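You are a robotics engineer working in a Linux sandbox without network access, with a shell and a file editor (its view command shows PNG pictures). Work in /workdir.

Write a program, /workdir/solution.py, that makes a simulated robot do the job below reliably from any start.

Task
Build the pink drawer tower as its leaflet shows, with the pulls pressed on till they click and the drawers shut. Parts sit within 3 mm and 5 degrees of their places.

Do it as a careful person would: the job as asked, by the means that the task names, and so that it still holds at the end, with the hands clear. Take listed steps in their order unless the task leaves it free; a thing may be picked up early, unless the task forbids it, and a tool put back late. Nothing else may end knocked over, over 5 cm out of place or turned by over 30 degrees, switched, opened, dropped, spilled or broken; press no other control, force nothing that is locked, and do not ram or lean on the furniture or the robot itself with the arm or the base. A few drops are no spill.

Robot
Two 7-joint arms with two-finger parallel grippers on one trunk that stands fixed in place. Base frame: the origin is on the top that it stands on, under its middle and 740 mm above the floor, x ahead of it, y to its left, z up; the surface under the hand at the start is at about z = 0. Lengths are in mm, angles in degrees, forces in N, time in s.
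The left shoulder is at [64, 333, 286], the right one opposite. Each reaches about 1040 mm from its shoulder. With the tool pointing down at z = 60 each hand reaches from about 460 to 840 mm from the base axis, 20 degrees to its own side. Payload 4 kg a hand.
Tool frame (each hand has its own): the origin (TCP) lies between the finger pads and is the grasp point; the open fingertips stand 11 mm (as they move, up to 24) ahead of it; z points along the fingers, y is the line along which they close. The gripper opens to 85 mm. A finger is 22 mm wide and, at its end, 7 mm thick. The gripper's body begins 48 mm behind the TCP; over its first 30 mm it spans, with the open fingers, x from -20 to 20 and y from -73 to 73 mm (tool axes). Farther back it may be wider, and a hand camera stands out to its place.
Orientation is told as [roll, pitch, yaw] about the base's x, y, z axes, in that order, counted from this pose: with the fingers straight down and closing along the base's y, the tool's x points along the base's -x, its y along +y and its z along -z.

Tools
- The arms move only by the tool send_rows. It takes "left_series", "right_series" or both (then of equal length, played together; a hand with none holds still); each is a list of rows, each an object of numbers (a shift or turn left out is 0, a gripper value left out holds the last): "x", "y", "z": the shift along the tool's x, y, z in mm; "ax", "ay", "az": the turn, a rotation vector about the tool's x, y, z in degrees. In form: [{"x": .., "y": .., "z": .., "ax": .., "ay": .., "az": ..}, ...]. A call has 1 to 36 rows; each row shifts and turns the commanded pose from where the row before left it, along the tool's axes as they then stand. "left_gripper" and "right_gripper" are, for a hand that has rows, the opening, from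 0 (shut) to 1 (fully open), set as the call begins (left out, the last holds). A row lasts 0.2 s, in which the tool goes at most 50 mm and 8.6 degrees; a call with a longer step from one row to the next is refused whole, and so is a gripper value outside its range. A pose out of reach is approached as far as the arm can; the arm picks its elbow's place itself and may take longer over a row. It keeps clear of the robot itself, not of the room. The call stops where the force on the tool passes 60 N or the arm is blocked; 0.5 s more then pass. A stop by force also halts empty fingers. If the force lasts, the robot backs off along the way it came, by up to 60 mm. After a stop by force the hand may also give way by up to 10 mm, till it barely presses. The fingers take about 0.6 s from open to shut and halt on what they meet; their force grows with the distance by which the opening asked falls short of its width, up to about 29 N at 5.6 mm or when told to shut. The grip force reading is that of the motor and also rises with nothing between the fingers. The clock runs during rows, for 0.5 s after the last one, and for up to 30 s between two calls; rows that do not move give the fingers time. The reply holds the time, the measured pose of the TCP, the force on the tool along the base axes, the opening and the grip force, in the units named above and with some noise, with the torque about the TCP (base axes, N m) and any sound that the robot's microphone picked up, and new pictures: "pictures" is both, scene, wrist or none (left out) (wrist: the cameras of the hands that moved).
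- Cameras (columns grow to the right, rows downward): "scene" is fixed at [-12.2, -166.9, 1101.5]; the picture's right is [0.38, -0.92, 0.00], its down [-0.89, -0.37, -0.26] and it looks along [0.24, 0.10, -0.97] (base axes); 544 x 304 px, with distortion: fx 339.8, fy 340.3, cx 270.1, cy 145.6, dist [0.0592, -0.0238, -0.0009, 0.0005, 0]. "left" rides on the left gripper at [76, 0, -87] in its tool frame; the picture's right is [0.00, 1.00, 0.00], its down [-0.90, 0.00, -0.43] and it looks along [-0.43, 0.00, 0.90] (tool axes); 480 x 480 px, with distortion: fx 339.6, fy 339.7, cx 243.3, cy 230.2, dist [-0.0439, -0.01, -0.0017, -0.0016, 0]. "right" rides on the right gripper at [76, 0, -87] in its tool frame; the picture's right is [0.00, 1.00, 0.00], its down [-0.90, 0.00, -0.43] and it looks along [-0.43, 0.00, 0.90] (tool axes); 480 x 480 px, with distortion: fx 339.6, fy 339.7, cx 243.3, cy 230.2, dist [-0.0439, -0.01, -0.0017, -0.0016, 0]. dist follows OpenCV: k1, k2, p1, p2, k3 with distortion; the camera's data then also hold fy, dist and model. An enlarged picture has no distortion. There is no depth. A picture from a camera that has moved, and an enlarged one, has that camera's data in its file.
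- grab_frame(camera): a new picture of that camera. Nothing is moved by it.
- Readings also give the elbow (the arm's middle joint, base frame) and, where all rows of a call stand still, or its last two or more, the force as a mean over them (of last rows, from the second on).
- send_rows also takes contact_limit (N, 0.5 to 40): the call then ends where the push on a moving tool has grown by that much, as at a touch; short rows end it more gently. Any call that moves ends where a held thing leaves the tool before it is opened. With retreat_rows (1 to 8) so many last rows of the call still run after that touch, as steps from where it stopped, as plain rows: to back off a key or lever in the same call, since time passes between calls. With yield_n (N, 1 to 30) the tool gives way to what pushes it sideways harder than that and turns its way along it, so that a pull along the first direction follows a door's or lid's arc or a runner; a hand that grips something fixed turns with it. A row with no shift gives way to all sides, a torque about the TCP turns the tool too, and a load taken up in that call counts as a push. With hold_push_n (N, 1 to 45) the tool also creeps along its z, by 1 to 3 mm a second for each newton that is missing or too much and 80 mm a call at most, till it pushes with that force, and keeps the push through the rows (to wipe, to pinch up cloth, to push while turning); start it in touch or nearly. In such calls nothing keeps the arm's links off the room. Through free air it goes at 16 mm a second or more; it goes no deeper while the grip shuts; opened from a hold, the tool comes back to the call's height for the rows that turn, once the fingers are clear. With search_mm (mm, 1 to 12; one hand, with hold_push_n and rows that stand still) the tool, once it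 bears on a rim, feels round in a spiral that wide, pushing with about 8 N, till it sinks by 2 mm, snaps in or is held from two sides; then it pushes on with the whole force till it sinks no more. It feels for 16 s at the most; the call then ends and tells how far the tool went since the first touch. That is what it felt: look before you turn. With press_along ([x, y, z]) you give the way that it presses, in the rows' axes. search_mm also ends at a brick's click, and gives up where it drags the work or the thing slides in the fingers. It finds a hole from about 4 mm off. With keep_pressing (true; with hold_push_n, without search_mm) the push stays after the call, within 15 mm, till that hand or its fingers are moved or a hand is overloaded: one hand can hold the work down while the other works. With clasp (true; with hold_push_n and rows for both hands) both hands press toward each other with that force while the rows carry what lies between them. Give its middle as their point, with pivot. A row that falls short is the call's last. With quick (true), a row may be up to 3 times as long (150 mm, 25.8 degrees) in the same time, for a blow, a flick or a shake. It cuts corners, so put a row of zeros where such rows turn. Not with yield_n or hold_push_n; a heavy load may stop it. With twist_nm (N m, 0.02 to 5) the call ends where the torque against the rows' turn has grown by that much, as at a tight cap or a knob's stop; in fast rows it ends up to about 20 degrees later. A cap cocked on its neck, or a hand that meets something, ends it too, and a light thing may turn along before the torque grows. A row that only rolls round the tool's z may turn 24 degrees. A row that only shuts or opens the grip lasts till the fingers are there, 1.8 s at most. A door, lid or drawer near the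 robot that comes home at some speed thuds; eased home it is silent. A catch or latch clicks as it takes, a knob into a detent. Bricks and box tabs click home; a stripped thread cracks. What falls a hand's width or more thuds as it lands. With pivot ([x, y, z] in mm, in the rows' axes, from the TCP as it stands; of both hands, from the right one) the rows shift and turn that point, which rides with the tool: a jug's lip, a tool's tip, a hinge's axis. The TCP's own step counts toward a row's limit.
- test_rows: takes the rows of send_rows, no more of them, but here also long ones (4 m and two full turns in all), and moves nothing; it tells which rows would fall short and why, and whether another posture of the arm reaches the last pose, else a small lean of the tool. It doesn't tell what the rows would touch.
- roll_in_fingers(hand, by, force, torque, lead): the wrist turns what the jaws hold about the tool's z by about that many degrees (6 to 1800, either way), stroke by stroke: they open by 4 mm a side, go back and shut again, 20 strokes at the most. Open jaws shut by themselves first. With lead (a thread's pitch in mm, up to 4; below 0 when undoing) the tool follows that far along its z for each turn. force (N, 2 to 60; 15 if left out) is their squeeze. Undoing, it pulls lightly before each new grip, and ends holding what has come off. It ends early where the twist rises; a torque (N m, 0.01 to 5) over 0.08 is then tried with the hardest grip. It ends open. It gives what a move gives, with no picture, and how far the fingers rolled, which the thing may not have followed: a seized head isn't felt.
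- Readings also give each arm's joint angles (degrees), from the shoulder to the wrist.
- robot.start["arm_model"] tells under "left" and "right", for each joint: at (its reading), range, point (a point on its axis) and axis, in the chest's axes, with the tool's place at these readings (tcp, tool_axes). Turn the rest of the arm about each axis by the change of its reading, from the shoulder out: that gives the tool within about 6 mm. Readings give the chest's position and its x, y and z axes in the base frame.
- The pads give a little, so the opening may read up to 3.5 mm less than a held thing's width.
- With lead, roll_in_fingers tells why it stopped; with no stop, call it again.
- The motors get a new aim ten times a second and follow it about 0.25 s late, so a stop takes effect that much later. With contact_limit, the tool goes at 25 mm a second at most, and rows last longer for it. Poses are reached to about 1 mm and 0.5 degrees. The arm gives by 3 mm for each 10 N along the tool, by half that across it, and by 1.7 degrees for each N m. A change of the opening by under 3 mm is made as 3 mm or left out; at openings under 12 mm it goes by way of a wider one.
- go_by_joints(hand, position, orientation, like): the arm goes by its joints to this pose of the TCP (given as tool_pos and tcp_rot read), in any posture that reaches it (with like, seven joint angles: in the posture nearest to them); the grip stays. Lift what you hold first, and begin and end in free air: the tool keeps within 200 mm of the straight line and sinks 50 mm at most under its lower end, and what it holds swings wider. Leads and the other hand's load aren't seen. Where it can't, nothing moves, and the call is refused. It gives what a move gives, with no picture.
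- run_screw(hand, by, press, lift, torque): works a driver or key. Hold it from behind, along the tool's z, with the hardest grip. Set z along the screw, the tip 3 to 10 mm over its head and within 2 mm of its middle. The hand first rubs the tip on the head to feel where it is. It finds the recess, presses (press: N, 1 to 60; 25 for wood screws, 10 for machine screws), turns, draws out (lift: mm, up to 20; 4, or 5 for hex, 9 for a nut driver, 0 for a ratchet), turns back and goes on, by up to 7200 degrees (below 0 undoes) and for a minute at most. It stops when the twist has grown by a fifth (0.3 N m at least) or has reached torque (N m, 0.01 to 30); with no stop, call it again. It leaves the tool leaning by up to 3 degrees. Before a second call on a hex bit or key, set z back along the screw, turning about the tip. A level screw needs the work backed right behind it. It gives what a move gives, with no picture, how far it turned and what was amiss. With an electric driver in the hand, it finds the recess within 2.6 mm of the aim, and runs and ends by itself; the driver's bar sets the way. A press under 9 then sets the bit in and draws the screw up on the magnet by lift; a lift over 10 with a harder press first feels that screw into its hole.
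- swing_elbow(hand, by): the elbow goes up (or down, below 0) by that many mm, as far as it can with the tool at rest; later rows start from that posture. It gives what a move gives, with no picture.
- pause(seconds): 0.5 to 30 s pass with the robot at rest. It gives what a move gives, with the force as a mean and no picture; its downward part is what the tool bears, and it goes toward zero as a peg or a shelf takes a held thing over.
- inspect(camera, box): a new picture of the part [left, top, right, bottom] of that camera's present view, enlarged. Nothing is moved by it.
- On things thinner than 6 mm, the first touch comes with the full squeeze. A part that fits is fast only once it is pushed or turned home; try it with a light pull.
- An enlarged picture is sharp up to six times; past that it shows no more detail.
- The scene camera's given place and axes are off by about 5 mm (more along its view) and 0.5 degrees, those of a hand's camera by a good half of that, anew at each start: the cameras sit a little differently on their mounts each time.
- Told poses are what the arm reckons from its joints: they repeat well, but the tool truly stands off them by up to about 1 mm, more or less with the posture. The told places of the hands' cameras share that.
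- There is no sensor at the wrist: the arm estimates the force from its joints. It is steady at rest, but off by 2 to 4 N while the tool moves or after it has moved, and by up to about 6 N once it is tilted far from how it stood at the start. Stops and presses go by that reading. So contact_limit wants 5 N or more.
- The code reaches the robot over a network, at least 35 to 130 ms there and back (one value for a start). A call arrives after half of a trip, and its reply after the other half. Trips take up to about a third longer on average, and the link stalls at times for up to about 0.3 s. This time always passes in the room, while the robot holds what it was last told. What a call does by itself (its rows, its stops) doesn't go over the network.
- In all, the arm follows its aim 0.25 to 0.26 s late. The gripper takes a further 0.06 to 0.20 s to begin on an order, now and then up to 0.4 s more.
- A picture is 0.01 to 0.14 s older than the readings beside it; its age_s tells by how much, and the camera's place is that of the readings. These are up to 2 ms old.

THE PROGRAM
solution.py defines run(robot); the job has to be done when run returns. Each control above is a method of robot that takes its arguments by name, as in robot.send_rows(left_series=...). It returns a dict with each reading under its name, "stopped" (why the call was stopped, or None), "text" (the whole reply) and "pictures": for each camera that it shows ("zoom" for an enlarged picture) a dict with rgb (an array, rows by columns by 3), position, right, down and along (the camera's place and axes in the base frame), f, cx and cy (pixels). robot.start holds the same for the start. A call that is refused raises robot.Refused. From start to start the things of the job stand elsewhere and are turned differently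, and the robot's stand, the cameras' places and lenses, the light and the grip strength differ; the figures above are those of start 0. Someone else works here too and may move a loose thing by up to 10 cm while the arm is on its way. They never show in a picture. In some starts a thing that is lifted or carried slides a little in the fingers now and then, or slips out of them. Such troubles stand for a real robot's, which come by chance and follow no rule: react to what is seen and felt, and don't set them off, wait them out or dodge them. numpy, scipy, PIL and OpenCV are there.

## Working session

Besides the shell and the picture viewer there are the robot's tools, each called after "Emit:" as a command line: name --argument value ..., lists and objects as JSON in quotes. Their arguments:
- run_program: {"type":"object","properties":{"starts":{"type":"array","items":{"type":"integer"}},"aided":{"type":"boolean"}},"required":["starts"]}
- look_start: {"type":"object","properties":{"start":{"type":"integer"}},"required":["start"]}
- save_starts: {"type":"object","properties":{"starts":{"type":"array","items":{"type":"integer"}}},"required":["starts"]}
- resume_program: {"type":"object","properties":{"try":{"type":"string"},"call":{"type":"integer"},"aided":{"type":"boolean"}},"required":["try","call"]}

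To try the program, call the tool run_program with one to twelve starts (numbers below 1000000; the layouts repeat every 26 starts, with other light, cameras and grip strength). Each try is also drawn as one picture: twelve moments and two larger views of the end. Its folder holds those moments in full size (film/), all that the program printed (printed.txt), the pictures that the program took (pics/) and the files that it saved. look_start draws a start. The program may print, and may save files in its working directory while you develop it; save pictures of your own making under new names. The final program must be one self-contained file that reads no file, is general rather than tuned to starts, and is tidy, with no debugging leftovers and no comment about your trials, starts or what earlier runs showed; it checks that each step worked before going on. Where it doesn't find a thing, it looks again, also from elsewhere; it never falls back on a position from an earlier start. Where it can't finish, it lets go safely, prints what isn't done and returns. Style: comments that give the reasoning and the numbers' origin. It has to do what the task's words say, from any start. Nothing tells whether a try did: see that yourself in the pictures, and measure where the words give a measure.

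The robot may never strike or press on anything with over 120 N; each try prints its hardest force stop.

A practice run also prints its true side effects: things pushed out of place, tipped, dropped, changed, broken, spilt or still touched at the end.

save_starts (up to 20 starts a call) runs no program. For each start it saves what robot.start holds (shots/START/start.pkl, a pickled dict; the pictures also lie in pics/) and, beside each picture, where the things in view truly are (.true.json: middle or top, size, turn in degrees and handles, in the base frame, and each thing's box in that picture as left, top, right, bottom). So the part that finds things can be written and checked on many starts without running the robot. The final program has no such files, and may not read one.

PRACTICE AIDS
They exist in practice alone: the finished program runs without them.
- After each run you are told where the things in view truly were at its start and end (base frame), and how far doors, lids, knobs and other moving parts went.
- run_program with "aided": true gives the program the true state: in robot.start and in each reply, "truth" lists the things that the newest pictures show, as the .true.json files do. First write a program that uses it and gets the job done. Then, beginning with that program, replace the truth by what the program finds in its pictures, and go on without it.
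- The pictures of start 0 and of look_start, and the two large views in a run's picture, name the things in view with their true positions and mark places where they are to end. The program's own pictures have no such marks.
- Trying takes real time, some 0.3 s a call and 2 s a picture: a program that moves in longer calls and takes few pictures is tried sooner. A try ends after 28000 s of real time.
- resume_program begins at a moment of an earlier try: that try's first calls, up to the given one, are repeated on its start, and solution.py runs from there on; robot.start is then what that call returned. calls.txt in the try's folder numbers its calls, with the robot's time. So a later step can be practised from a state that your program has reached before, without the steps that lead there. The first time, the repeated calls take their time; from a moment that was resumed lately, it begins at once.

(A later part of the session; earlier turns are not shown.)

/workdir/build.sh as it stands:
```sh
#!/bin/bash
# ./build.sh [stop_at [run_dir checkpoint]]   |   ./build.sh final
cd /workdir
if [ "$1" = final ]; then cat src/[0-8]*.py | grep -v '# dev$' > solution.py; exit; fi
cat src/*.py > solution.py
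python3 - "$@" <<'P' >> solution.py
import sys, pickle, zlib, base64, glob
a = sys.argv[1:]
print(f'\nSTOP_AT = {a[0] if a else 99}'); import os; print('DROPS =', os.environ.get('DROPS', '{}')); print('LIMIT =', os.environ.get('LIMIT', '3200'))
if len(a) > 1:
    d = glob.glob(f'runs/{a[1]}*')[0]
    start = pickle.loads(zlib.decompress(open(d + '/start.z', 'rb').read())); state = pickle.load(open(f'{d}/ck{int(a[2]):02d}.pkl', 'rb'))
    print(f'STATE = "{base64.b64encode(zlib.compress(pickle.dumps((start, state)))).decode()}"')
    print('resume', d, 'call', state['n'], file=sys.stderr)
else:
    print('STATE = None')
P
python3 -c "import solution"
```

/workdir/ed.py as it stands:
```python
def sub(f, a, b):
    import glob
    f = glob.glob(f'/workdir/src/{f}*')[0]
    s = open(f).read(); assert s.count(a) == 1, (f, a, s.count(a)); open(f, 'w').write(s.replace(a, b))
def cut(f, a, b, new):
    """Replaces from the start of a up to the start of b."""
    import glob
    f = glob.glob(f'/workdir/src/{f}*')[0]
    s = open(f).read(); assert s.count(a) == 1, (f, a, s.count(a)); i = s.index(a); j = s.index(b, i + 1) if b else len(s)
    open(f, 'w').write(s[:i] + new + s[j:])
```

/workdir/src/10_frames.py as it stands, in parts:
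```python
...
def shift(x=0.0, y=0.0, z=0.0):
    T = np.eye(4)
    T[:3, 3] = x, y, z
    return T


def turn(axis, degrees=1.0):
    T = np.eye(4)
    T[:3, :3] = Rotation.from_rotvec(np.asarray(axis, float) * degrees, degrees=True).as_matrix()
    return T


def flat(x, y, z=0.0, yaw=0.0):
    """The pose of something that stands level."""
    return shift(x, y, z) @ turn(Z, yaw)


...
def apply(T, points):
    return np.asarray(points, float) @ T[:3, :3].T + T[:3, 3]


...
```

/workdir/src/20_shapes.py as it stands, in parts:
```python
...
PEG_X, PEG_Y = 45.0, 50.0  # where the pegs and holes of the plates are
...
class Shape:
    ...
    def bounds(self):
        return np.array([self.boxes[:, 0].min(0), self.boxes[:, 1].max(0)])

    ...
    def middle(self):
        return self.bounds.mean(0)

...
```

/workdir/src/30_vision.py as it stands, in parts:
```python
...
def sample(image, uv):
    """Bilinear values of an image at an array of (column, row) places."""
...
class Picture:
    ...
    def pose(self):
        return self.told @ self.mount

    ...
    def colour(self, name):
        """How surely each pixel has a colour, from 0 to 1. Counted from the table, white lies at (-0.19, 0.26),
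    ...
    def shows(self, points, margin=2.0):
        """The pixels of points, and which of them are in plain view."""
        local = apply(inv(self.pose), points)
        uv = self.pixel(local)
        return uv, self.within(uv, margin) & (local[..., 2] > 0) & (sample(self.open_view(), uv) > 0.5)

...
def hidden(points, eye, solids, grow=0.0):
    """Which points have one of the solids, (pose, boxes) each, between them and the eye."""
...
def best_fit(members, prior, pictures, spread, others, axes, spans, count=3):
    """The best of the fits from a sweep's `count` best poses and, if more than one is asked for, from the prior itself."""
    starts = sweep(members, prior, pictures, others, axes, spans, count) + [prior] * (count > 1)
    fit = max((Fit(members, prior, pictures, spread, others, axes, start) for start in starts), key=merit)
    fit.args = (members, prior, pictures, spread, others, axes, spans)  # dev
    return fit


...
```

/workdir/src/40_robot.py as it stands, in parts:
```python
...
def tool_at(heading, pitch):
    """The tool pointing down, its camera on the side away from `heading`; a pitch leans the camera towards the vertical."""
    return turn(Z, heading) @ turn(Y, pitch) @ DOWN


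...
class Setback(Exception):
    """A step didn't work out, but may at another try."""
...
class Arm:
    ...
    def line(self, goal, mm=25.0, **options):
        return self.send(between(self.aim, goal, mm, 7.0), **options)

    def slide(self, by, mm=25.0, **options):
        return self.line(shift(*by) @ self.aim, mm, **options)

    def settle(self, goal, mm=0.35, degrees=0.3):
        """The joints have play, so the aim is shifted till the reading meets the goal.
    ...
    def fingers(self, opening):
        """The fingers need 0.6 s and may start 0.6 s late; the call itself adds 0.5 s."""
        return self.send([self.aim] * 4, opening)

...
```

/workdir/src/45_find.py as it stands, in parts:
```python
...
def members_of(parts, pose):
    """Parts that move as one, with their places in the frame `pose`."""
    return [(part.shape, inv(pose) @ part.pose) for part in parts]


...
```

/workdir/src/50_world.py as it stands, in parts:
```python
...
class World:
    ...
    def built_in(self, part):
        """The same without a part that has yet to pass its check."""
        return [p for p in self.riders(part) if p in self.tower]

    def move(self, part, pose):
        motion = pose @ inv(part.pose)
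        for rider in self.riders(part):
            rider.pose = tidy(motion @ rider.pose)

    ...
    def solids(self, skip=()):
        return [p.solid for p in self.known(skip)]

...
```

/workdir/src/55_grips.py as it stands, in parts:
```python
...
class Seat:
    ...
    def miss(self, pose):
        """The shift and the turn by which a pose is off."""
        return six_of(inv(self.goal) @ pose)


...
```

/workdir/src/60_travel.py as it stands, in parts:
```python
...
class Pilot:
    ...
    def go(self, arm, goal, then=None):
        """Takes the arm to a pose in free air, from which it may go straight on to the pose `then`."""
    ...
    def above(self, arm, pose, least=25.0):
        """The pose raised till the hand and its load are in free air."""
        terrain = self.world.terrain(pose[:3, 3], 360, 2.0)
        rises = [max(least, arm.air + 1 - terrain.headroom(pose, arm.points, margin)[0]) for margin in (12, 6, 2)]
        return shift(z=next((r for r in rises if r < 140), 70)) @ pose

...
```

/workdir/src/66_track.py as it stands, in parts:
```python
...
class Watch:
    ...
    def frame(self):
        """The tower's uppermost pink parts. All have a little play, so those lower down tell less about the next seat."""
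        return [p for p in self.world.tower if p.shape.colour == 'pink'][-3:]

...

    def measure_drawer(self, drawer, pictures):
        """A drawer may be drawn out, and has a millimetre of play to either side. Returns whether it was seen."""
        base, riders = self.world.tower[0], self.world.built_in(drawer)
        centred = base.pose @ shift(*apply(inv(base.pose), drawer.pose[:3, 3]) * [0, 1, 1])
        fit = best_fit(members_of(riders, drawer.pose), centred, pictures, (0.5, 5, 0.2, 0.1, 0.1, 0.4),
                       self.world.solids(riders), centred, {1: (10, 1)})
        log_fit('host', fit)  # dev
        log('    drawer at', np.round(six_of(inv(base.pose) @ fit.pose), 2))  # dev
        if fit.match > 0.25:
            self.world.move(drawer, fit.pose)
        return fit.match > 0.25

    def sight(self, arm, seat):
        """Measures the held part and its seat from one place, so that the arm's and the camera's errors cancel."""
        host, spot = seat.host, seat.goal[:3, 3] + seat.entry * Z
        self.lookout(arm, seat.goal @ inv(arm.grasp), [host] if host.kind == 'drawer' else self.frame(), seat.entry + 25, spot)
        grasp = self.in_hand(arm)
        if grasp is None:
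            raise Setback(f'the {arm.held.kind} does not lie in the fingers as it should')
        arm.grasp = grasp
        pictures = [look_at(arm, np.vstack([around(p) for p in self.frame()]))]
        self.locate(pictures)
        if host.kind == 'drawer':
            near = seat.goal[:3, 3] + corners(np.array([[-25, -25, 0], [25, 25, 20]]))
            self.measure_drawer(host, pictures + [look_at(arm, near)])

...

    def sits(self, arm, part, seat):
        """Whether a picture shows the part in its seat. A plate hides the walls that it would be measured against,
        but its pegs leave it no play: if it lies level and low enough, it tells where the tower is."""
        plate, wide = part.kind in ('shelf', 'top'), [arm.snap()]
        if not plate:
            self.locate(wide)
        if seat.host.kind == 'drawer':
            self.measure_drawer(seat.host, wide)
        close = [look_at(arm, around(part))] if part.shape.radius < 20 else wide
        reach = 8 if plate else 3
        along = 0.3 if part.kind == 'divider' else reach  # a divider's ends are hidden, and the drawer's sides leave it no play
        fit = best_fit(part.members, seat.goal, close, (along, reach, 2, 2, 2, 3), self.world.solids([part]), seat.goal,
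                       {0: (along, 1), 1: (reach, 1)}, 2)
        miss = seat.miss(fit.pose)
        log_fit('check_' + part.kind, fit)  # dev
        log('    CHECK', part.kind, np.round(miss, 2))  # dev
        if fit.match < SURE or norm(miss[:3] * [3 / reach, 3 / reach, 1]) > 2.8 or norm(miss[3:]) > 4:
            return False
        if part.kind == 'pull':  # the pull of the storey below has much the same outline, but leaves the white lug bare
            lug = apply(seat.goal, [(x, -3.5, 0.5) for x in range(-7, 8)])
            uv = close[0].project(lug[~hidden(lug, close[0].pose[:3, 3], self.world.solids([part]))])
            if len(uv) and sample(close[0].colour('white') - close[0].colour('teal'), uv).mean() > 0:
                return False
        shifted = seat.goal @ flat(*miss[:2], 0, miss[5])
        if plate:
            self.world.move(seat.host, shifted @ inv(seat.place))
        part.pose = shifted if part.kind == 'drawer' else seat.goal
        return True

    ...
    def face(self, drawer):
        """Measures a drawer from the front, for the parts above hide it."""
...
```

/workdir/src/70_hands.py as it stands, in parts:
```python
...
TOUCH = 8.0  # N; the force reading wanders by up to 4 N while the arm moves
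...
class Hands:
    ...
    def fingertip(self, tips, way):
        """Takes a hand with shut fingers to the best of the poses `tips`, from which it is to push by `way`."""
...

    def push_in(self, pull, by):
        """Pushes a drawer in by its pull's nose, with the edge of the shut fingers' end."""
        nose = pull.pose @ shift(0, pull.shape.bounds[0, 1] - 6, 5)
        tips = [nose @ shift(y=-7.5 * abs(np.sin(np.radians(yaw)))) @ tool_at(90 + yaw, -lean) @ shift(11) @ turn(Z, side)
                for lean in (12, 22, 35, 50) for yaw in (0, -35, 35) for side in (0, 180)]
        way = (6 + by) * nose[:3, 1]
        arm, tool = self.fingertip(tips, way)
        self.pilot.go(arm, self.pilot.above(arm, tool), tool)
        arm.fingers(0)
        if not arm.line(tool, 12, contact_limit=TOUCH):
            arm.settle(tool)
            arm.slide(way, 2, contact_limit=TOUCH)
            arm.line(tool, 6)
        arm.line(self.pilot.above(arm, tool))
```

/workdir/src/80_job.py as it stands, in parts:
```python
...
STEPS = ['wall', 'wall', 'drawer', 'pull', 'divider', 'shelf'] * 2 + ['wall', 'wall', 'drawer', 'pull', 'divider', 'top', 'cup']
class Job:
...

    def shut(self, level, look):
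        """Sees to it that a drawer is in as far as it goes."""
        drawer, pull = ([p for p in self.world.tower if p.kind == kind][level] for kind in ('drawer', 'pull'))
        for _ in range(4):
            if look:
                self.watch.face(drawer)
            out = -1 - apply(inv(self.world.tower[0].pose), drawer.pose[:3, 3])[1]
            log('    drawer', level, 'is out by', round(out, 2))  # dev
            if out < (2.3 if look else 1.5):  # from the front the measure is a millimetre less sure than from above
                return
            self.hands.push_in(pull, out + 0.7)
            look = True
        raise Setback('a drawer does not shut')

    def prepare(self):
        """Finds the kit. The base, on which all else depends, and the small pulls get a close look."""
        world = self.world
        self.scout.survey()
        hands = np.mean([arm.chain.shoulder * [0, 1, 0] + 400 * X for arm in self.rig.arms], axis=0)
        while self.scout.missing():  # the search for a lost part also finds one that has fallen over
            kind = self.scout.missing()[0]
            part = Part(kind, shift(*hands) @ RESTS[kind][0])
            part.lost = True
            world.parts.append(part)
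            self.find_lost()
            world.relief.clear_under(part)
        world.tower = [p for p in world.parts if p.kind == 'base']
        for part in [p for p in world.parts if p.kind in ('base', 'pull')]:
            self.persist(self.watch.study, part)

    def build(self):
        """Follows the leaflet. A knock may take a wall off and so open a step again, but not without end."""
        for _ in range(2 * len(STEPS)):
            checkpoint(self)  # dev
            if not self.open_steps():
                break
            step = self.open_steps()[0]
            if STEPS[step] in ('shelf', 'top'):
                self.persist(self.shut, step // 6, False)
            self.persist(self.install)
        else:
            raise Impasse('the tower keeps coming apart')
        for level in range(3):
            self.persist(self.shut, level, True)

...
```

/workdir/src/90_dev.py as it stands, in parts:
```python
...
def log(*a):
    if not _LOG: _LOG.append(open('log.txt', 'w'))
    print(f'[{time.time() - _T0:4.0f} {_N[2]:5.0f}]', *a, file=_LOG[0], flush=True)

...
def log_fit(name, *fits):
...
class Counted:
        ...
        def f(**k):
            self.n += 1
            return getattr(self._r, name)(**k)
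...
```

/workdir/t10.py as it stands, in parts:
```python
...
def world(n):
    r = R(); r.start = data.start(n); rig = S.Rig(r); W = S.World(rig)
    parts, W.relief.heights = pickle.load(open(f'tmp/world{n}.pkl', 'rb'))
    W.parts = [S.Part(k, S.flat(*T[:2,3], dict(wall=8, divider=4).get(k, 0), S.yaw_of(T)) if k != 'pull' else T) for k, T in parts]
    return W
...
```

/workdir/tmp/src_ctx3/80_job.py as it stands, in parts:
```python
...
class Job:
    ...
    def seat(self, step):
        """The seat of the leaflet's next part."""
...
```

```bash
cd /workdir && cat > /tmp/e.py <<'E'
from ed import sub, cut
cut('66', '    def measure_drawer(self', '    def sight(self', '''    def measure_drawer(self, drawer, pictures):
        """A drawer may be drawn out, and has a millimetre of play to either side. Returns whether it was seen."""
        riders, goal = self.world.built_in(drawer), drawer.seat.goal
        members, others = members_of(riders, drawer.pose), self.world.solids(riders)
        priors = [(goal @ shift(y=drawer.seat.miss(drawer.pose)[1]), 10)]
        # Pressing on its pull tips an uncovered drawer, whose back may then come down on the stop: 9 mm in 108 are 4.8 degrees.
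        if drawer.middle[2] > self.frame()[-1].bottom:
            priors.append((goal @ shift(y=-54) @ turn(X, 4.8) @ shift(y=56), 4))
        fits = [best_fit(members, prior, pictures, (0.5, 5, 0.2, 0.1, 0.1, 0.4), others, prior, {1: (reach, 1)})
                for prior, reach in priors]
        fit = fits[-1] if fits[-1].merit > fits[0].merit + 15 else fits[0]
        log_fit('host', fit)  # dev
        log('    drawer at' if fit is fits[0] else '    NOTE riding', np.round(drawer.seat.miss(fit.pose), 2), [round(f.merit) for f in fits])  # dev
        if fit.match > 0.25:
            self.world.move(drawer, fit.pose)
        return fit.match > 0.25

''')
cut('66', "        if part.kind == 'pull':  # the pull of the storey", "        shifted = seat.goal", '''        if self.belied(part, close[0], fit.pose):
            return False
''')
sub('66', '    def sits(self, arm, part, seat):', '''    def belied(self, part, picture, pose):
        """Whether the colours tell that edges fitted at `pose` belong to the storey below, which has much the same outline.
        A missing pull leaves the white lug bare, and in the place of a missing wall's pegs the table shows."""
        def colour_at(colour, points):
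            uv, shown = picture.shows(points)
            return sample(picture.colour(colour), uv[shown & ~hidden(points, picture.pose[:3, 3], self.world.solids([part]))])

        lug = apply(part.seat.goal, [(x, -3.5, 0.5) for x in range(-7, 8)])
        if part.kind == 'pull':
            return colour_at('white', lug).sum() > colour_at('teal', lug).sum()
        return part.kind == 'wall' and np.any(colour_at('pink', apply(pose, [(0, -PEG_Y, 48), (0, PEG_Y, 48)])) < 0.5)

    def sits(self, arm, part, seat):''')
cut('70', '    def push_in(self', None, '''    def push(self, spot, by):
        """Pushes on a `spot`, along that pose's y, with the edge of the shut fingers' end. They start 6 mm before it."""
        tips = [spot @ shift(y=-6 - 7.5 * abs(np.sin(np.radians(yaw)))) @ tool_at(90 + yaw, -lean) @ shift(11) @ turn(Z, side)
                for lean in (12, 22, 35, 50) for yaw in (0, -35, 35) for side in (0, 180)]
        way = (6 + by) * spot[:3, 1]
        arm, tool = self.fingertip(tips, way)
        self.pilot.go(arm, self.pilot.above(arm, tool), tool)
        arm.fingers(0)
        if not arm.line(tool, 12, contact_limit=TOUCH):
            arm.settle(tool)
            arm.slide(way, 2, contact_limit=TOUCH)
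            arm.line(tool, 6)
        arm.line(self.pilot.above(arm, tool))
''')
cut('80', '    def shut(self', '    def prepare(self', '''    def shut(self, level, look):
        """Sees to it that a drawer is in as far as it goes. One that rides on the stop is first pushed off it from behind."""
        drawer, pull = ([p for p in self.world.tower if p.kind == kind][level] for kind in ('drawer', 'pull'))
        for _ in range(5):
            if look:
                self.watch.face(drawer)
            _, out, _, tilt, _, _ = drawer.seat.miss(drawer.pose) * [1, -1, 1, 1, 1, 1]
            log('    drawer', level, 'is out by', round(out, 2), 'tilt', round(tilt, 1))  # dev
            if tilt > 3:
                self.hands.push(drawer.pose @ flat(0, 54, 15, 180), 5)
            elif out > (2.3 if look else 1.5):  # from the front the measure is a millimetre less sure than from above
                self.hands.push(pull.pose @ shift(0, pull.shape.bounds[0, 1], 5), out + 0.7)
            else:
                return
            look = True
        raise Setback('a drawer does not shut')

''')
sub('80', "if STEPS[step] in ('shelf', 'top'):\n                self.persist", "if STEPS[step] in ('divider', 'shelf', 'top'):\n                self.persist")
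E
PYTHONPATH=/workdir python3 /tmp/e.py && grep -n "realign" runs/030_start165/log.txt | cut -c1-200; sed -n '/checkpoint 16/,/checkpoint 17/p' runs/030_start165/log.txt | grep -v ' \. ' | cut -c1-170
```

```text
822:[1193  1230]   fit f115 realign match 0.51 seen 27 doubt [2.   0.3  0.5  0.1  0.1  0.49]
823:[1193  1230]     NOTE realign [ 0.  -0.4 -0.   0.  -0.   0. ] 0.51 27
834:[1208  1238]   fit f117 realign match 0.43 seen 25 doubt [2.   0.33 0.5  0.1  0.1  0.49]
835:[1208  1238]     NOTE realign [ 0.  -0.8 -0.   0.  -0.   0.1] 0.43 25
866:[1245  1260]   fit f126 realign match 0.36 seen 25 doubt [2.   0.36 0.5  0.1  0.1  0.5 ]
867:[1245  1260]     NOTE realign [-0.  -1.5 -0.   0.   0.  -0. ] 0.36 25
874:[1254  1264]   fit f128 realign match 0.28 seen 25 doubt [2.   0.4  0.5  0.1  0.1  0.49]
875:[1254  1264]     NOTE realign [-0.  -1.9 -0.   0.  -0.   0. ] 0.28 25
[1152  1180] === checkpoint 16 at call 562
[1153  1180] PLAN pull [ 616. -356.    7.] right width 26.0 cost 2.73 leans 0 30 
[1153  1180]     lookout [-101.  -34.   70.] 2.12
[1160  1191]   fit f110 see_pull match 0.49 seen 113 doubt [0.14 0.31 0.55 0.2  0.2  0.92]
[1160  1191]     merits [27, -7, -6, -8, -4, -4, -4, -12] moved [-1.6  0.8 -0.6  0.  -0.1 -0.2]
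[1166  1205]     lookout [ 46. -64.  34.] 0.67
[1173  1214]   fit f111 hand_pull match 0.36 seen 54 doubt [0.79 0.43 1.02 0.96 2.29 0.94]
[1173  1214]     slid [-0.55 -0.32 -0.42  0.02 -1.52  0.1 ]
[1175  1214]   fit f112 tower match 0.64 seen 285 doubt [0.11 0.3  0.3  0.24 0.24 0.19]
[1175  1214]     tower moved [-0.51  1.21 -1.09 -0.03  0.05  0.32]
[1177  1214]   fit f113 host match 0.52 seen 615 doubt [0.13 0.08 0.15 0.1  0.1  0.16]
[1177  1214]     drawer at [-0.45 -1.25 92.74  0.01 -0.   -0.08]
[1188  1230]     lowered [-0.74  0.46  7.85 -0.2   0.19 -0.25]
[1190  1230]   fit f114 hand_pull match 0.41 seen 51 doubt [0.8  0.46 0.95 0.96 2.3  0.93]
[1190  1230]     slid [-0.2  -0.01 -0.05  0.02 -0.54  0.02]
[1193  1230]   fit f115 realign match 0.51 seen 27 doubt [2.   0.3  0.5  0.1  0.1  0.49]
[1193  1230]     NOTE realign [ 0.  -0.4 -0.   0.  -0.   0. ] 0.51 27
[1202  1238]     lowered [ 0.16 -1.14  7.96 -0.36  0.08  0.29]
[1205  1238]   fit f116 hand_pull match 0.47 seen 51 doubt [0.77 0.42 0.92 0.95 2.24 0.92]
[1205  1238]     slid [ 0.02  0.14  0.04  0.   -0.47  0.  ]
[1208  1238]   fit f117 realign match 0.43 seen 25 doubt [2.   0.33 0.5  0.1  0.1  0.49]
[1208  1238]     NOTE realign [ 0.  -0.8 -0.   0.  -0.   0.1] 0.43 25
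[1212  1241] SETBACK the pull does not go in
[1214  1242]     lookout [ 57. -11.  25.] 1.02
[1217  1244]   fit f118 tower match 0.61 seen 300 doubt [0.13 0.25 0.46 0.24 0.24 0.17]
[1217  1244]     tower moved [-0.28 -0.3  -0.24 -0.    0.   -0.11]
[1217  1244]   fit f119 check_wall match 0.61 seen 191 doubt [0.92 0.82 1.16 1.51 1.54 0.22]
[1217  1244]     CHECK wall [-0.1  -0.27 -0.18 -0.09  0.22 -0.03]
[1218  1244]     lookout [-61. -53.  25.] 1.17
[1222  1248]   fit f120 tower match 0.62 seen 277 doubt [0.15 0.32 0.51 0.24 0.23 0.2 ]
[1222  1248]     tower moved [ 0.44  0.5   0.45 -0.    0.04  0.12]
[1222  1248]   fit f121 check_wall match 0.61 seen 160 doubt [0.34 0.9  1.36 1.64 0.65 0.26]
[1222  1248]     CHECK wall [-0.23 -0.19  0.21  0.07  0.36 -0.05]
[1224  1248]     lookout [ 47. -65.  34.] 0.7
[1228  1251]   fit f122 hand_pull match 0.44 seen 50 doubt [0.78 0.4  1.   0.96 2.27 0.94]
[1228  1251]     slid [ 0.16 -0.12  0.21 -0.03 -0.18  0.1 ]
[1230  1251]   fit f123 tower match 0.62 seen 287 doubt [0.11 0.31 0.3  0.24 0.24 0.19]
[1230  1251]     tower moved [-0.05  0.06 -0.57  0.01 -0.06 -0.04]
[1233  1251]   fit f124 host match 0.52 seen 614 doubt [0.12 0.08 0.15 0.1  0.1  0.16]
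[1233  1251]     drawer at [-0.5  -1.62 92.55  0.01 -0.   -0.09]
[1241  1260]     lowered [ 0.59 -0.45  6.71  0.09  0.07 -0.17]
[1243  1260]   fit f125 hand_pull match 0.52 seen 49 doubt [0.75 0.45 0.92 0.93 2.43 0.9 ]
[1243  1260]     slid [-0.38  0.09  0.03 -0.06 -0.59  0.06]
[1245  1260]   fit f126 realign match 0.36 seen 25 doubt [2.   0.36 0.5  0.1  0.1  0.5 ]
[1245  1260]     NOTE realign [-0.  -1.5 -0.   0.   0.  -0. ] 0.36 25
[1251  1264]     lowered [ 0.03 -0.16  6.06 -0.01 -0.16 -0.29]
[1253  1264]   fit f127 hand_pull match 0.54 seen 48 doubt [0.78 0.44 0.89 0.94 2.21 0.91]
[1253  1264]     slid [ 0.08  0.14  0.6  -0.07  0.18  0.06]
[1254  1264]   fit f128 realign match 0.28 seen 25 doubt [2.   0.4  0.5  0.1  0.1  0.49]
[1254  1264]     NOTE realign [-0.  -1.9 -0.   0.  -0.   0. ] 0.28 25
[1264  1274]     lowered [ 0.02 -0.64  0.97  0.01  0.28  0.15]
[1265  1274]   fit f129 hand_pull match 0.64 seen 50 doubt [0.71 0.39 0.89 0.92 2.31 0.89]
[1265  1274]     slid [-0.1   0.13  0.21 -0.01 -0.27 -0.01]
[1279  1290]    TEXT heard: snap
[1279  1290]     pressed [ 0.3  0.6 -8.6] snap
[1283  1292]     lookout [ 41. -57.  25.] 0.59
[1286  1294]   fit f130 tower match 0.53 seen 471 doubt [0.09 0.19 0.29 0.21 0.23 0.14]
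[1286  1294]     tower moved [ 0.09 -0.04  0.41  0.   -0.01 -0.25]
[1286  1294]   fit f131 host match 0.44 seen 453 doubt [0.14 0.14 0.19 0.1  0.1  0.18]
[1286  1294]     drawer at [ 0.89 -1.94 92.45 -0.01  0.01  0.15]
[1288  1294]   fit f132 check_pull match 0.66 seen 85 doubt [0.34 0.34 1.1  1.98 1.98 1.02]
[1288  1294]     CHECK pull [-0.08  0.16 -0.94 -0.14 -0.01  0.64]
[1288  1294] === checkpoint 17 at call 640
```

```bash
cd /workdir && ./build.sh 99 030_start157 16; df -h /workdir | tail -1
```

```text
/dev/vda        252G  5.0G   77G   7% /resume runs/030_start157 call 726
```

Emit:
resume_program --try "030_start157" --call 726

```text
start 157: the program ran to its end; ended at 1978 s after 168 calls; force stops 0; side effects: none; picture: runs/031_start157/film.png
truly, at the start (base frame, mm): tower base middle [220.0, -59.0, 9.0], turned 142.0 degrees; side wall middle [206.0, 65.0, 33.0], turned -101.0 degrees; side wall middle [214.0, 104.0, 33.0], turned -101.0 degrees; tower drawer middle [267.0, -190.0, 15.0], turned -89.0 degrees; drawer divider middle [395.0, -318.0, 17.0], turned -88.0 degrees; tower shelf middle [443.0, 85.0, 9.0], turned -101.0 degrees; side wall middle [221.0, 144.0, 33.0], turned -101.0 degrees; side wall middle [229.0, 183.0, 33.0], turned -101.0 degrees; tower drawer middle [236.0, -295.0, 15.0], turned 100.0 degrees; drawer divider middle [439.0, -316.0, 17.0], turned -88.0 degrees; tower shelf middle [480.0, 279.0, 9.0], turned -93.0 degrees; side wall middle [237.0, 222.0, 33.0], turned -101.0 degrees; side wall middle [244.0, 261.0, 33.0], turned -101.0 degrees; tower drawer middle [467.0, -203.0, 15.0], turned -81.0 degrees; drawer divider middle [483.0, -315.0, 17.0], turned -88.0 degrees; tower top middle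 [406.0, -50.0, 8.0], turned -98.0 degrees
truly, at the end (base frame, mm): tower base middle [219.0, -60.0, 9.0], turned 142.0 degrees; side wall middle [255.0, -88.0, 34.0], turned -38.0 degrees; side wall middle [184.0, -33.0, 34.0], turned -38.0 degrees; tower drawer middle [224.0, -55.0, 24.0], turned 142.0 degrees; tower shelf middle [219.0, -60.0, 52.0], turned 142.0 degrees; side wall middle [255.0, -88.0, 76.0], turned -38.0 degrees; side wall middle [184.0, -33.0, 76.0], turned 142.0 degrees; tower drawer middle [224.0, -56.0, 108.0], turned 142.0 degrees; tower shelf middle [219.0, -60.0, 94.0], turned 142.0 degrees; side wall middle [255.0, -88.0, 118.0], turned 142.0 degrees; side wall middle [184.0, -33.0, 118.0], turned -38.0 degrees; tower drawer middle [223.0, -55.0, 66.0], turned 142.0 degrees; tower top middle [220.0, -60.0, 135.0], turned 142.0 degrees; brush cup middle [207.0, -79.0, 156.0], turned -156.0 degrees; drawer pull middle [260.0, -8.0, 25.0], turned 142.0 degrees; drawer pull middle [259.0, -8.0, 67.0], turned 142.0 degrees
```

```bash
cd /workdir; grep -v ' \. ' runs/031_start157/log.txt | grep -E "check|NOTE|drawer|lowered|SETB|CHECK|pressed" | cut -c1-170
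```

```text
[ 592     0] === checkpoint 16 at call 726
[ 612  1685] SETBACK no way for the right arm
[ 620  1698]   fit f003 check_wall match 0.65 seen 247 doubt [1.04 1.07 1.8  1.44 1.75 0.32]
[ 620  1698]     CHECK wall [ 0.12  0.03 -0.13  0.27  0.11 -0.03]
[ 623  1701]   fit f005 check_wall match 0.74 seen 235 doubt [1.06 1.14 1.86 1.77 1.8  0.35]
[ 623  1701]     CHECK wall [-0.03 -0.06  0.15 -0.06 -0.08  0.  ]
[ 635  1712]     drawer at [-0.46 -0.09 -0.08  0.02 -0.01  0.1 ] [178, 43]
[ 643  1728]     lowered [ 0.24 -0.34 -1.4  -0.06  0.16 -0.37]
[ 650  1734]     NOTE riding [-0.24  0.22  4.3   4.81 -0.01  0.12] [135, 230]
[ 651  1734]   fit f012 check_pull match 0.78 seen 52 doubt [0.27 0.77 1.48 1.99 1.75 1.73]
[ 651  1734]     CHECK pull [-0.19 -0.36 -0.96  0.03 -0.04 -0.01]
[ 651  1734] === checkpoint 17 at call 765
[ 651  1734]     drawer 2 is out by -0.22 tilt 4.8
[ 664  1758]     drawer at [-0.44 -5.96 -0.08  0.01 -0.01 -0.13] [156, 76]
[ 664  1758]     drawer 2 is out by 5.96 tilt 0.0
[ 677  1776]     drawer at [-0.62  0.1  -0.08  0.01 -0.02  0.05] [139, 75]
[ 677  1776]     drawer 2 is out by -0.1 tilt 0.0
[ 699  1808]     drawer at [-0.48  0.32 -0.35 -0.    0.05 -0.08] [284, 107]
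[ 711  1822]     lowered [ 0.4   0.52  0.56  0.54 -0.2   0.04]
[ 722  1828]     drawer at [-0.26  0.16 -0.19  0.01  0.03 -0.07] [246, 109]
[ 722  1828]   fit f024 check_divider match 0.75 seen 110 doubt [0.29 0.27 1.72 0.71 1.8  0.4 ]
[ 722  1828]     CHECK divider [-0.01  0.24 -0.11 -0.33 -0.02 -0.02]
[ 725  1832]   fit f026 check_wall match 0.66 seen 276 doubt [0.75 0.67 0.87 1.27 1.25 0.14]
[ 725  1832]     CHECK wall [-0.1  -0.15 -0.31 -0.23  0.19 -0.02]
[ 728  1835]   fit f028 check_wall match 0.64 seen 236 doubt [0.25 0.8  1.14 1.47 0.49 0.21]
[ 728  1835]     CHECK wall [ 1.51  0.93 -0.63  0.42 -2.31 -0.14]
[ 728  1835] === checkpoint 18 at call 828
[ 728  1835]     drawer 2 is out by -0.16 tilt 0.0
[ 758  1876]     lowered [-0.03 -0.83  0.22 -0.01 -0.24 -0.05]
[ 771  1883]   fit f033 check_top match 0.66 seen 656 doubt [0.1  0.08 0.21 0.4  0.34 0.11]
[ 771  1883]     CHECK top [ 0.09 -1.12  0.37  0.22 -0.23 -0.12]
[ 771  1883] === checkpoint 19 at call 854
[ 803  1939]     lowered [ 0.41  1.33 -1.    0.51 -0.04 -0.08]
[ 814  1945]   fit f039 check_cup match 0.56 seen 194 doubt [0.65 1.16 1.02 1.08 0.86 2.98]
[ 814  1945]     CHECK cup [ 0.35  0.2  -2.22  0.42 -0.01  0.02]
[ 814  1945] === checkpoint 20 at call 884
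[ 823  1968]     drawer at [ 0.06 -0.51 -0.01  0.01 -0.    0.17] [53]
[ 823  1968]     drawer 0 is out by 0.51 tilt 0.0
[ 826  1970]     drawer at [ 0.35  0.4  -0.01  0.    0.01  0.28] [50]
[ 826  1970]     drawer 1 is out by -0.4 tilt 0.0
[ 829  1973]     drawer at [-0.08  0.97 -0.    0.   -0.    0.11] [64]
[ 829  1973]     drawer 2 is out by -0.97 tilt 0.0
[ 830  1978] NOTE done
```

```bash
cd /workdir && cat > /tmp/e.py <<'E'
from ed import sub, cut
sub('80', "            _, out, _, tilt, _, _ = drawer.seat.miss(drawer.pose) * [1, -1, 1, 1, 1, 1]\n", "            miss = drawer.seat.miss(drawer.pose)\n            out, tilt = -miss[1], miss[3]\n")
E
PYTHONPATH=/workdir python3 /tmp/e.py && ./build.sh && cat ov
```

```text
#!/bin/bash
# ov batch : only the steps with something to tell
for d in /workdir/runs/$1*; do echo "== $(basename $d) $(tail -1 $d/log.txt | cut -c1-80)"; W=${W:-600} /workdir/sm $(basename $d) 1 | grep -E '<|NOTE [^d]|!|\.[012][0-9]\(f' ; done
```

Emit:
run_program --starts '[156,160,161,163,164,167]'

```text
start 156: the program ran to its end; ended at 1414 s after 732 calls; force stops 0; side effects: none; picture: runs/032_start156/film.png
truly, at the start (base frame, mm): tower base middle [326.0, -60.0, 9.0], turned -95.0 degrees; side wall middle [182.0, -14.0, 33.0], turned -86.0 degrees; side wall middle [179.0, 26.0, 33.0], turned -86.0 degrees; tower drawer middle [181.0, -145.0, 15.0], turned 13.0 degrees; drawer divider middle [403.0, -327.0, 17.0], turned -95.0 degrees; tower shelf middle [421.0, 88.0, 9.0], turned -90.0 degrees; side wall middle [177.0, 66.0, 33.0], turned -86.0 degrees; side wall middle [174.0, 106.0, 33.0], turned -86.0 degrees; tower drawer middle [212.0, -293.0, 15.0], turned -73.0 degrees; drawer divider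 middle [447.0, -331.0, 17.0], turned -95.0 degrees; tower shelf middle [464.0, 266.0, 9.0], turned 41.0 degrees; side wall middle [172.0, 146.0, 33.0], turned -86.0 degrees; side wall middle [169.0, 186.0, 33.0], turned -86.0 degrees; tower drawer middle [453.0, -192.0, 15.0], turned -5.0 degrees; drawer divider middle [491.0, -336.0, 17.0], turned -95.0 degrees; tower top middle [471.0, -38.0, 8.0], turned -88.0 degrees
truly, at the end (base frame, mm): tower base middle [326.0, -60.0, 9.0], turned -95.0 degrees; side wall middle [330.0, -15.0, 34.0], turned 85.0 degrees; side wall middle [323.0, -105.0, 34.0], turned 85.0 degrees; tower drawer middle [320.0, -59.0, 24.0], turned -95.0 degrees; tower shelf middle [327.0, -60.0, 52.0], turned -95.0 degrees; side wall middle [331.0, -15.0, 76.0], turned 85.0 degrees; side wall middle [323.0, -105.0, 76.0], turned 85.0 degrees; tower drawer middle [319.0, -59.0, 108.0], turned -95.0 degrees; tower shelf middle [327.0, -60.0, 94.0], turned -95.0 degrees; side wall middle [330.0, -15.0, 118.0], turned 85.0 degrees; side wall middle [323.0, -105.0, 118.0], turned 85.0 degrees; tower drawer middle [320.0, -59.0, 66.0], turned -95.0 degrees; tower top middle [326.0, -60.0, 135.0], turned -95.0 degrees; brush cup middle [349.0, -61.0, 156.0], turned 78.0 degrees; drawer pull middle [260.0, -54.0, 25.0], turned -95.0 degrees; drawer pull middle [261.0, -54.0, 67.0], turned -95.0 degrees

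start 160: the program ran to its end; ended at 1481 s after 754 calls; force stops 0; side effects: none; picture: runs/032_start160/film.png
truly, at the start (base frame, mm): tower base middle [238.0, -48.0, 9.0], turned -104.0 degrees; side wall middle [301.0, 91.0, 33.0], turned -57.0 degrees; side wall middle [279.0, 124.0, 33.0], turned -57.0 degrees; tower drawer middle [261.0, -189.0, 15.0], turned -81.0 degrees; drawer divider middle [411.0, -324.0, 17.0], turned -90.0 degrees; tower shelf middle [450.0, 133.0, 9.0], turned -101.0 degrees; side wall middle [257.0, 158.0, 33.0], turned -57.0 degrees; side wall middle [236.0, 192.0, 33.0], turned -57.0 degrees; tower drawer middle [268.0, -305.0, 15.0], turned 77.0 degrees; drawer divider middle [455.0, -324.0, 17.0], turned -90.0 degrees; tower shelf middle [654.0, 167.0, 9.0], turned 96.0 degrees; side wall middle [214.0, 225.0, 33.0], turned -57.0 degrees; side wall middle [193.0, 259.0, 33.0], turned -57.0 degrees; tower drawer middle [446.0, -193.0, 15.0], turned 55.0 degrees; drawer divider middle [499.0, -324.0, 17.0], turned -90.0 degrees; tower top middle [455.0, -47.0, 8.0], turned -1.0 degrees
truly, at the end (base frame, mm): tower base middle [239.0, -49.0, 9.0], turned -105.0 degrees; side wall middle [250.0, -5.0, 34.0], turned 76.0 degrees; side wall middle [228.0, -92.0, 34.0], turned 76.0 degrees; tower drawer middle [232.0, -47.0, 24.0], turned -104.0 degrees; tower shelf middle [239.0, -49.0, 52.0], turned -104.0 degrees; side wall middle [250.0, -5.0, 76.0], turned 76.0 degrees; side wall middle [228.0, -92.0, 76.0], turned 76.0 degrees; tower drawer middle [233.0, -46.0, 66.0], turned -104.0 degrees; tower shelf middle [239.0, -49.0, 94.0], turned -104.0 degrees; side wall middle [250.0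, -5.0, 118.0], turned 76.0 degrees; side wall middle [228.0, -92.0, 118.0], turned -104.0 degrees; tower drawer middle [233.0, -47.0, 108.0], turned -105.0 degrees; tower top middle [239.0, -49.0, 135.0], turned -104.0 degrees; brush cup middle [261.0, -54.0, 156.0], turned 161.0 degrees; drawer pull middle [175.0, -32.0, 109.0], turned -105.0 degrees; drawer pull middle [175.0, -32.0, 67.0], turned -102.0 degrees

start 161: the program ran to its end; ended at 1483 s after 779 calls; force stops 0; side effects: none; picture: runs/032_start161/film.png
truly, at the start (base frame, mm): tower base middle [293.0, -40.0, 9.0], turned 11.0 degrees; side wall middle [271.0, 96.0, 33.0], turned -65.0 degrees; side wall middle [253.0, 133.0, 33.0], turned -65.0 degrees; tower drawer middle [122.0, -140.0, 15.0], turned -81.0 degrees; drawer divider middle [394.0, -319.0, 17.0], turned -83.0 degrees; tower shelf middle [433.0, 80.0, 9.0], turned 174.0 degrees; side wall middle [236.0, 169.0, 33.0], turned -65.0 degrees; side wall middle [219.0, 205.0, 33.0], turned -65.0 degrees; tower drawer middle [219.0, -297.0, 15.0], turned -106.0 degrees; drawer divider middle [438.0, -314.0, 17.0], turned -83.0 degrees; tower shelf middle [487.0, 279.0, 9.0], turned 54.0 degrees; side wall middle [202.0, 241.0, 33.0], turned -65.0 degrees; side wall middle [185.0, 277.0, 33.0], turned -65.0 degrees; tower drawer middle [433.0, -207.0, 15.0], turned -88.0 degrees; drawer divider middle [481.0, -309.0, 17.0], turned -83.0 degrees; tower top middle [464.0, -50.0, 8.0], turned -88.0 degrees
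truly, at the end (base frame, mm): tower base middle [294.0, -39.0, 9.0], turned 11.0 degrees; side wall middle [250.0, -48.0, 34.0], turned -169.0 degrees; side wall middle [338.0, -31.0, 34.0], turned -169.0 degrees; tower drawer middle [295.0, -46.0, 66.0], turned 11.0 degrees; tower shelf middle [294.0, -39.0, 52.0], turned 11.0 degrees; side wall middle [250.0, -49.0, 76.0], turned -169.0 degrees; side wall middle [338.0, -31.0, 76.0], turned -169.0 degrees; tower drawer middle [296.0, -47.0, 108.0], turned 12.0 degrees; tower shelf middle [294.0, -40.0, 94.0], turned 11.0 degrees; side wall middle [250.0, -49.0, 118.0], turned -169.0 degrees; side wall middle [338.0, -31.0, 118.0], turned 11.0 degrees; tower drawer middle [295.0, -46.0, 24.0], turned 12.0 degrees; tower top middle [294.0, -41.0, 135.0], turned 11.0 degrees; brush cup middle [290.0, -19.0, 156.0], turned 64.0 degrees; drawer pull middle [308.0, -105.0, 109.0], turned 13.0 degrees; drawer pull middle [307.0, -105.0, 25.0], turned 11.0 degrees

start 163: the program ran to its end; ended at 1577 s after 788 calls; force stops 0; side effects: none; picture: runs/032_start163/film.png
truly, at the start (base frame, mm): tower base middle [267.0, -50.0, 9.0], turned -20.0 degrees; side wall middle [255.0, 77.0, 33.0], turned -73.0 degrees; side wall middle [243.0, 115.0, 33.0], turned -73.0 degrees; tower drawer middle [239.0, -217.0, 15.0], turned -70.0 degrees; drawer divider middle [411.0, -324.0, 17.0], turned -90.0 degrees; tower shelf middle [442.0, 124.0, 9.0], turned 100.0 degrees; side wall middle [231.0, 153.0, 33.0], turned -73.0 degrees; side wall middle [219.0, 191.0, 33.0], turned -73.0 degrees; tower drawer middle [208.0, -375.0, 15.0], turned 174.0 degrees; drawer divider middle [455.0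, -324.0, 17.0], turned -90.0 degrees; tower shelf middle [517.0, 289.0, 9.0], turned 101.0 degrees; side wall middle [207.0, 230.0, 33.0], turned -73.0 degrees; side wall middle [195.0, 268.0, 33.0], turned -73.0 degrees; tower drawer middle [407.0, -191.0, 15.0], turned -106.0 degrees; drawer divider middle [499.0, -324.0, 17.0], turned -90.0 degrees; tower top middle [443.0, -35.0, 8.0], turned 98.0 degrees
truly, at the end (base frame, mm): tower base middle [269.0, -49.0, 9.0], turned -20.0 degrees; side wall middle [227.0, -33.0, 34.0], turned 159.0 degrees; side wall middle [311.0, -64.0, 34.0], turned 159.0 degrees; tower drawer middle [267.0, -56.0, 24.0], turned -20.0 degrees; tower shelf middle [269.0, -48.0, 52.0], turned -21.0 degrees; side wall middle [227.0, -32.0, 76.0], turned 159.0 degrees; side wall middle [311.0, -64.0, 76.0], turned 159.0 degrees; tower drawer middle [266.0, -55.0, 108.0], turned -21.0 degrees; tower shelf middle [269.0, -48.0, 94.0], turned -21.0 degrees; side wall middle [227.0, -32.0, 118.0], turned 159.0 degrees; side wall middle [311.0, -64.0, 118.0], turned -21.0 degrees; tower drawer middle [266.0, -55.0, 66.0], turned -21.0 degrees; tower top middle [269.0, -48.0, 135.0], turned -21.0 degrees; brush cup middle [278.0, -27.0, 156.0], turned -45.0 degrees; drawer pull middle [246.0, -111.0, 25.0], turned -20.0 degrees; drawer pull middle [245.0, -111.0, 109.0], turned -21.0 degrees

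start 164: the program ran to its end; ended at 1397 s after 730 calls; force stops 0; side effects: none; picture: runs/032_start164/film.png
truly, at the start (base frame, mm): tower base middle [302.0, -73.0, 9.0], turned -180.0 degrees; side wall middle [234.0, 31.0, 33.0], turned -103.0 degrees; side wall middle [242.0, 70.0, 33.0], turned -103.0 degrees; tower drawer middle [281.0, -190.0, 15.0], turned -86.0 degrees; drawer divider middle [411.0, -324.0, 17.0], turned -90.0 degrees; tower shelf middle [452.0, 129.0, 9.0], turned -64.0 degrees; side wall middle [251.0, 109.0, 33.0], turned -103.0 degrees; side wall middle [260.0, 148.0, 33.0], turned -103.0 degrees; tower drawer middle [85.0, -197.0, 15.0], turned -158.0 degrees; drawer divider middle [455.0, -324.0, 17.0], turned -90.0 degrees; tower shelf middle [554.0, 314.0, 9.0], turned -24.0 degrees; side wall middle [268.0, 187.0, 33.0], turned -103.0 degrees; side wall middle [277.0, 226.0, 33.0], turned -103.0 degrees; tower drawer middle [446.0, -170.0, 15.0], turned -82.0 degrees; drawer divider middle [499.0, -324.0, 17.0], turned -90.0 degrees; tower top middle [431.0, -54.0, 8.0], turned -86.0 degrees
truly, at the end (base frame, mm): tower base middle [303.0, -74.0, 9.0], turned 180.0 degrees; side wall middle [258.0, -74.0, 34.0], turned 0.0 degrees; tower shelf middle [303.0, -75.0, 52.0], turned 180.0 degrees; side wall middle [258.0, -74.0, 76.0], turned 0.0 degrees; tower drawer middle [304.0, -68.0, 108.0], turned 180.0 degrees; tower shelf middle [303.0, -75.0, 94.0], turned 180.0 degrees; side wall middle [348.0, -75.0, 118.0], turned 0.0 degrees; side wall middle [258.0, -75.0, 118.0], turned 0.0 degrees; tower top middle [303.0, -75.0, 135.0], turned 180.0 degrees; brush cup middle [303.0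, -97.0, 156.0], turned -174.0 degrees; drawer pull middle [304.0, -7.0, 25.0], turned -180.0 degrees; drawer pull middle [304.0, -8.0, 67.0], turned -180.0 degrees; drawer pull middle [304.0, -9.0, 109.0], turned 180.0 degrees

start 167: the program ran to its end; ended at 1595 s after 786 calls; force stops 0; side effects: none; picture: runs/032_start167/film.png
truly, at the start (base frame, mm): tower base middle [253.0, -31.0, 9.0], turned -78.0 degrees; side wall middle [290.0, 60.0, 33.0], turned -90.0 degrees; side wall middle [290.0, 100.0, 33.0], turned -90.0 degrees; tower drawer middle [160.0, -195.0, 15.0], turned 80.0 degrees; drawer divider middle [412.0, -296.0, 17.0], turned -95.0 degrees; tower shelf middle [285.0, 357.0, 9.0], turned -179.0 degrees; side wall middle [290.0, 140.0, 33.0], turned -90.0 degrees; side wall middle [290.0, 180.0, 33.0], turned -90.0 degrees; tower drawer middle [282.0, -311.0, 15.0], turned -81.0 degrees; drawer divider middle [456.0, -300.0, 17.0], turned -95.0 degrees; tower shelf middle [535.0, 253.0, 9.0], turned 77.0 degrees; side wall middle [290.0, 220.0, 33.0], turned -90.0 degrees; side wall middle [290.0, 260.0, 33.0], turned -90.0 degrees; tower drawer middle [410.0, -185.0, 15.0], turned -99.0 degrees; drawer divider middle [500.0, -304.0, 17.0], turned -95.0 degrees; tower top middle [455.0, -9.0, 8.0], turned -31.0 degrees
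truly, at the end (base frame, mm): tower base middle [254.0, -30.0, 9.0], turned -79.0 degrees; side wall middle [245.0, 14.0, 34.0], turned 101.0 degrees; side wall middle [263.0, -74.0, 34.0], turned 101.0 degrees; tower shelf middle [254.0, -30.0, 52.0], turned -79.0 degrees; side wall middle [246.0, 14.0, 76.0], turned 101.0 degrees; side wall middle [264.0, -74.0, 76.0], turned 101.0 degrees; tower shelf middle [255.0, -30.0, 94.0], turned -79.0 degrees; side wall middle [246.0, 14.0, 118.0], turned 101.0 degrees; side wall middle [264.0, -74.0, 118.0], turned 101.0 degrees; tower drawer middle [247.0, -32.0, 66.0], turned -78.0 degrees; tower top middle [254.0, -30.0, 135.0], turned -79.0 degrees; brush cup middle [276.0, -26.0, 156.0], turned 57.0 degrees; drawer pull middle [190.0, -43.0, 109.0], turned -77.0 degrees
```

```bash
cd /workdir; ./ov 032
```

```text
== 032_start156 [1134  1414] NOTE done
3: drawer L w2.8 c0.24 se.72 ha.53 SLID[-3,-1,0,0,0,0] to.70 v32 ha.56 re.66 NOTE realign [ 0.6 -0.7 0.1 -0. -0. -0. ] 0.66 287 v-0 ha.59 to.69 ch.66 ok
15: drawer L w2.8 c0.26 se.67 ha.64 to.58 TM[2.0,-0.8,-0.3,-0.3] v33 ha.56 re.55 NOTE realign [-0.8 0.4 -0.1 -0. -0. 0. ] 0.55 276 v-0 ha.62 to.65 ch.68 ok
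== 032_start160 [1127  1481] NOTE done
== 032_start161 [1174  1483] NOTE done
4: pull L w26.0 c1.79 se.54 ha.38(f024) SLID[0,0,5,0,0,0] to.70 TM[2.7,-1.7,0.2,-0.4] ho.58 v8 ha.40 re.25(f028) NOTE realign [ 0. 0.5 0. -0. -0. 0. ] 0.25 27 v7 ha.39(f029) re.52 NOTE realign [ 1.3 0.2 0. -0. -0. -0. ] 0.52 39 <the pull does not go in> to.73 ch.70 ok to.61 ch.67 ok ha.44 to.71 TM[2.0,-0.4,0.6,0.0] ho.61 v7 ha.38(f038) re.37(f039) NOTE realign [ 0.8 -0.3 0. -0. -0. -0. ] 0.37 40 "heard: snap" v0 ha.65 SLID[-1,-2,0,0,4,0] re.58 NOTE realign [ 0.6 -0.2 0. -0. -0. 0. ] 0.58 50 v-2 ha.57 to.73 ho.66 ch.87 ok
17: drawer 2 is out by 0.18 tilt 0.0 divider R w3.0 c0.03 se.73 !stopped in row 4 (right hand): the held thing left the tool; the comma! <the divider slipped out of the fingers> NOTE stray 0.62 0.0 [ 486. -314. 43. -51. 51. 88.] se.25(f139) an.73 NOTE any -5 109 [ 0. -0.01 1. 4.04] 0.0 divider R w3.0 c0.03 se.77 ha.64 to.68 ho.58 v0 ha.68 to.65 ho.72 ch.73 ok to.60 ch.59 ok to.55 ch.00(f152) CK[-3.0,-3.0,0.0,0.0,-0.0,-0.0] to.64 ch.61 ok
19: cup L w42 c0.74 se.53 ha.36(f161) SLID[-1,-2,3,1,0,0] to.66 TM[1.0,-3.6,-0.2,-0.1] v8 ha.52 SLID[1,-1,-3,-1,0,0] re.63 NOTE realign [-0.5 0.9 0.3 -0. -0.1 -0. ] 0.63 609 v-1 ha.44 to.66 ch.59 ok
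== 032_start163 [1257  1577] NOTE done
9: drawer R w2.8 c0.1 se.74 ha.64 to.60 v33 ha.52 re.60 NOTE realign [-0.1 -0.3 -0.1 -0. -0. -0.2] 0.6 290 v0 ha.51 to.68 ch.71 ok
10: pull R w26.0 c1.68 se.61 !stopped in row 4 (right hand): the held thing left the tool; the comma! <the pull slipped out of the fingers> NOTE stray 0.74 0.0 [ 576. -406. 4. 27. -6. -24.] se.76 an.76 NOTE any 105 105 [0. 0.49 0.87 7.65] 0.0 pull R w26.0 c2.47 se.47 se.71 ha.72 to.70 ho.62 "heard: snap" v-0 ha.65 to.70 ho.67 ch.86 ok
15: drawer L w2.8 c0.22 "left hand out of reach, approached as far as the arm can: row 5 (" se.73 <the drawer slipped out of the fingers> !stopped in row 1 (left hand): the held thing left the tool; the comman! <the left arm was stopped: stopped in row 1 (left han> NOTE stray 0.68 0.0 [ 209. -376. -0. 1. -0. 173.] se.68 an.68 NOTE any 518 518 [ 0. -0. 1. 0.15] 0.0 drawer L w2.8 c0.87 se.73 ha.60 SLID[0,-1,7,-1,0,0] to.60 v0 ha.61 to.60 ch.65 ok
18: drawer 2 is out by 0.83 tilt 0.0 top R w18.4 c0.01 se.73 !stopped in row 36 (right hand): the held thing left the tool; the comm! <the top slipped out of the fingers> NOTE stray 0.5 0.0 [313. -25. 138. 10. -10. -46.] se.59 an.59 NOTE any 485 483 [ 0.09 0.23 0.97 138.26] 0.0 to.54 TM[-0.6,1.6,0.1,0.2] ch.62 CK[-2.5,0.4,0.1,0.3,4.3,0.2] to.72 ch.69 ok top R w69.6 c0.54 se.72 ha.63 to.68 v-0 ha.61 ch.67 ok
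== 032_start164 [1123  1397] NOTE done
9: drawer R w2.8 c0.15 se.70 ha.63 to.61 TM[-0.6,1.9,0.4,0.1] v33 ha.58 re.52 NOTE realign [-0.7 0.1 0. 0. 0. -0.1] 0.52 188 v-0 ha.61 to.65 ch.63 CK[-1.3,0.6,-2.8,-0.8,1.7,0.2] to.57 TM[-0.4,-1.7,0.4,0.0] ch.68 ok
10: pull R w26.0 c3.5 se.56 ha.28(f071) <the pull does not lie in the fingers as it should> to.54 TM[-1.6,2.6,-0.4,0.3] ch.53 ok to.59 ch.63 ok ha.25(f076) <the pull does not lie in the fingers as it should> to.55 ch.55 ok to.60 ch.65 ok ha.28(f081) to.59 ho.60 v1 ha.30(f084) "heard: snap" pressed [ 0.3 2.1 -10.6] snap to.65 ho.70 ch.72 ok
== 032_start167 [1192  1595] NOTE done
13: wall R w12 c0.17 se.60 <the right arm fell short> wall R w12 c0.17 se.63 ha.62 to.57 TM[-1.8,0.5,-0.5,-0.1] v1 ha.54 to.56 ch.54 ok
19: cup L w42 c0.43 se.44 se.62 <the cup lies otherwise than planned for> cup L w42 c0.49 se.51 ha.45 to.49 v0 ha.44 to.47 ch.52 CK[-0.4,-0.2,-2.8,0.4,0.8,-0.1] to.63 TM[-1.7,-0.0,0.0,0.2] ch.68 CK[-0.5,-0.0,-2.6,0.0,-0.3,-0.0]
```

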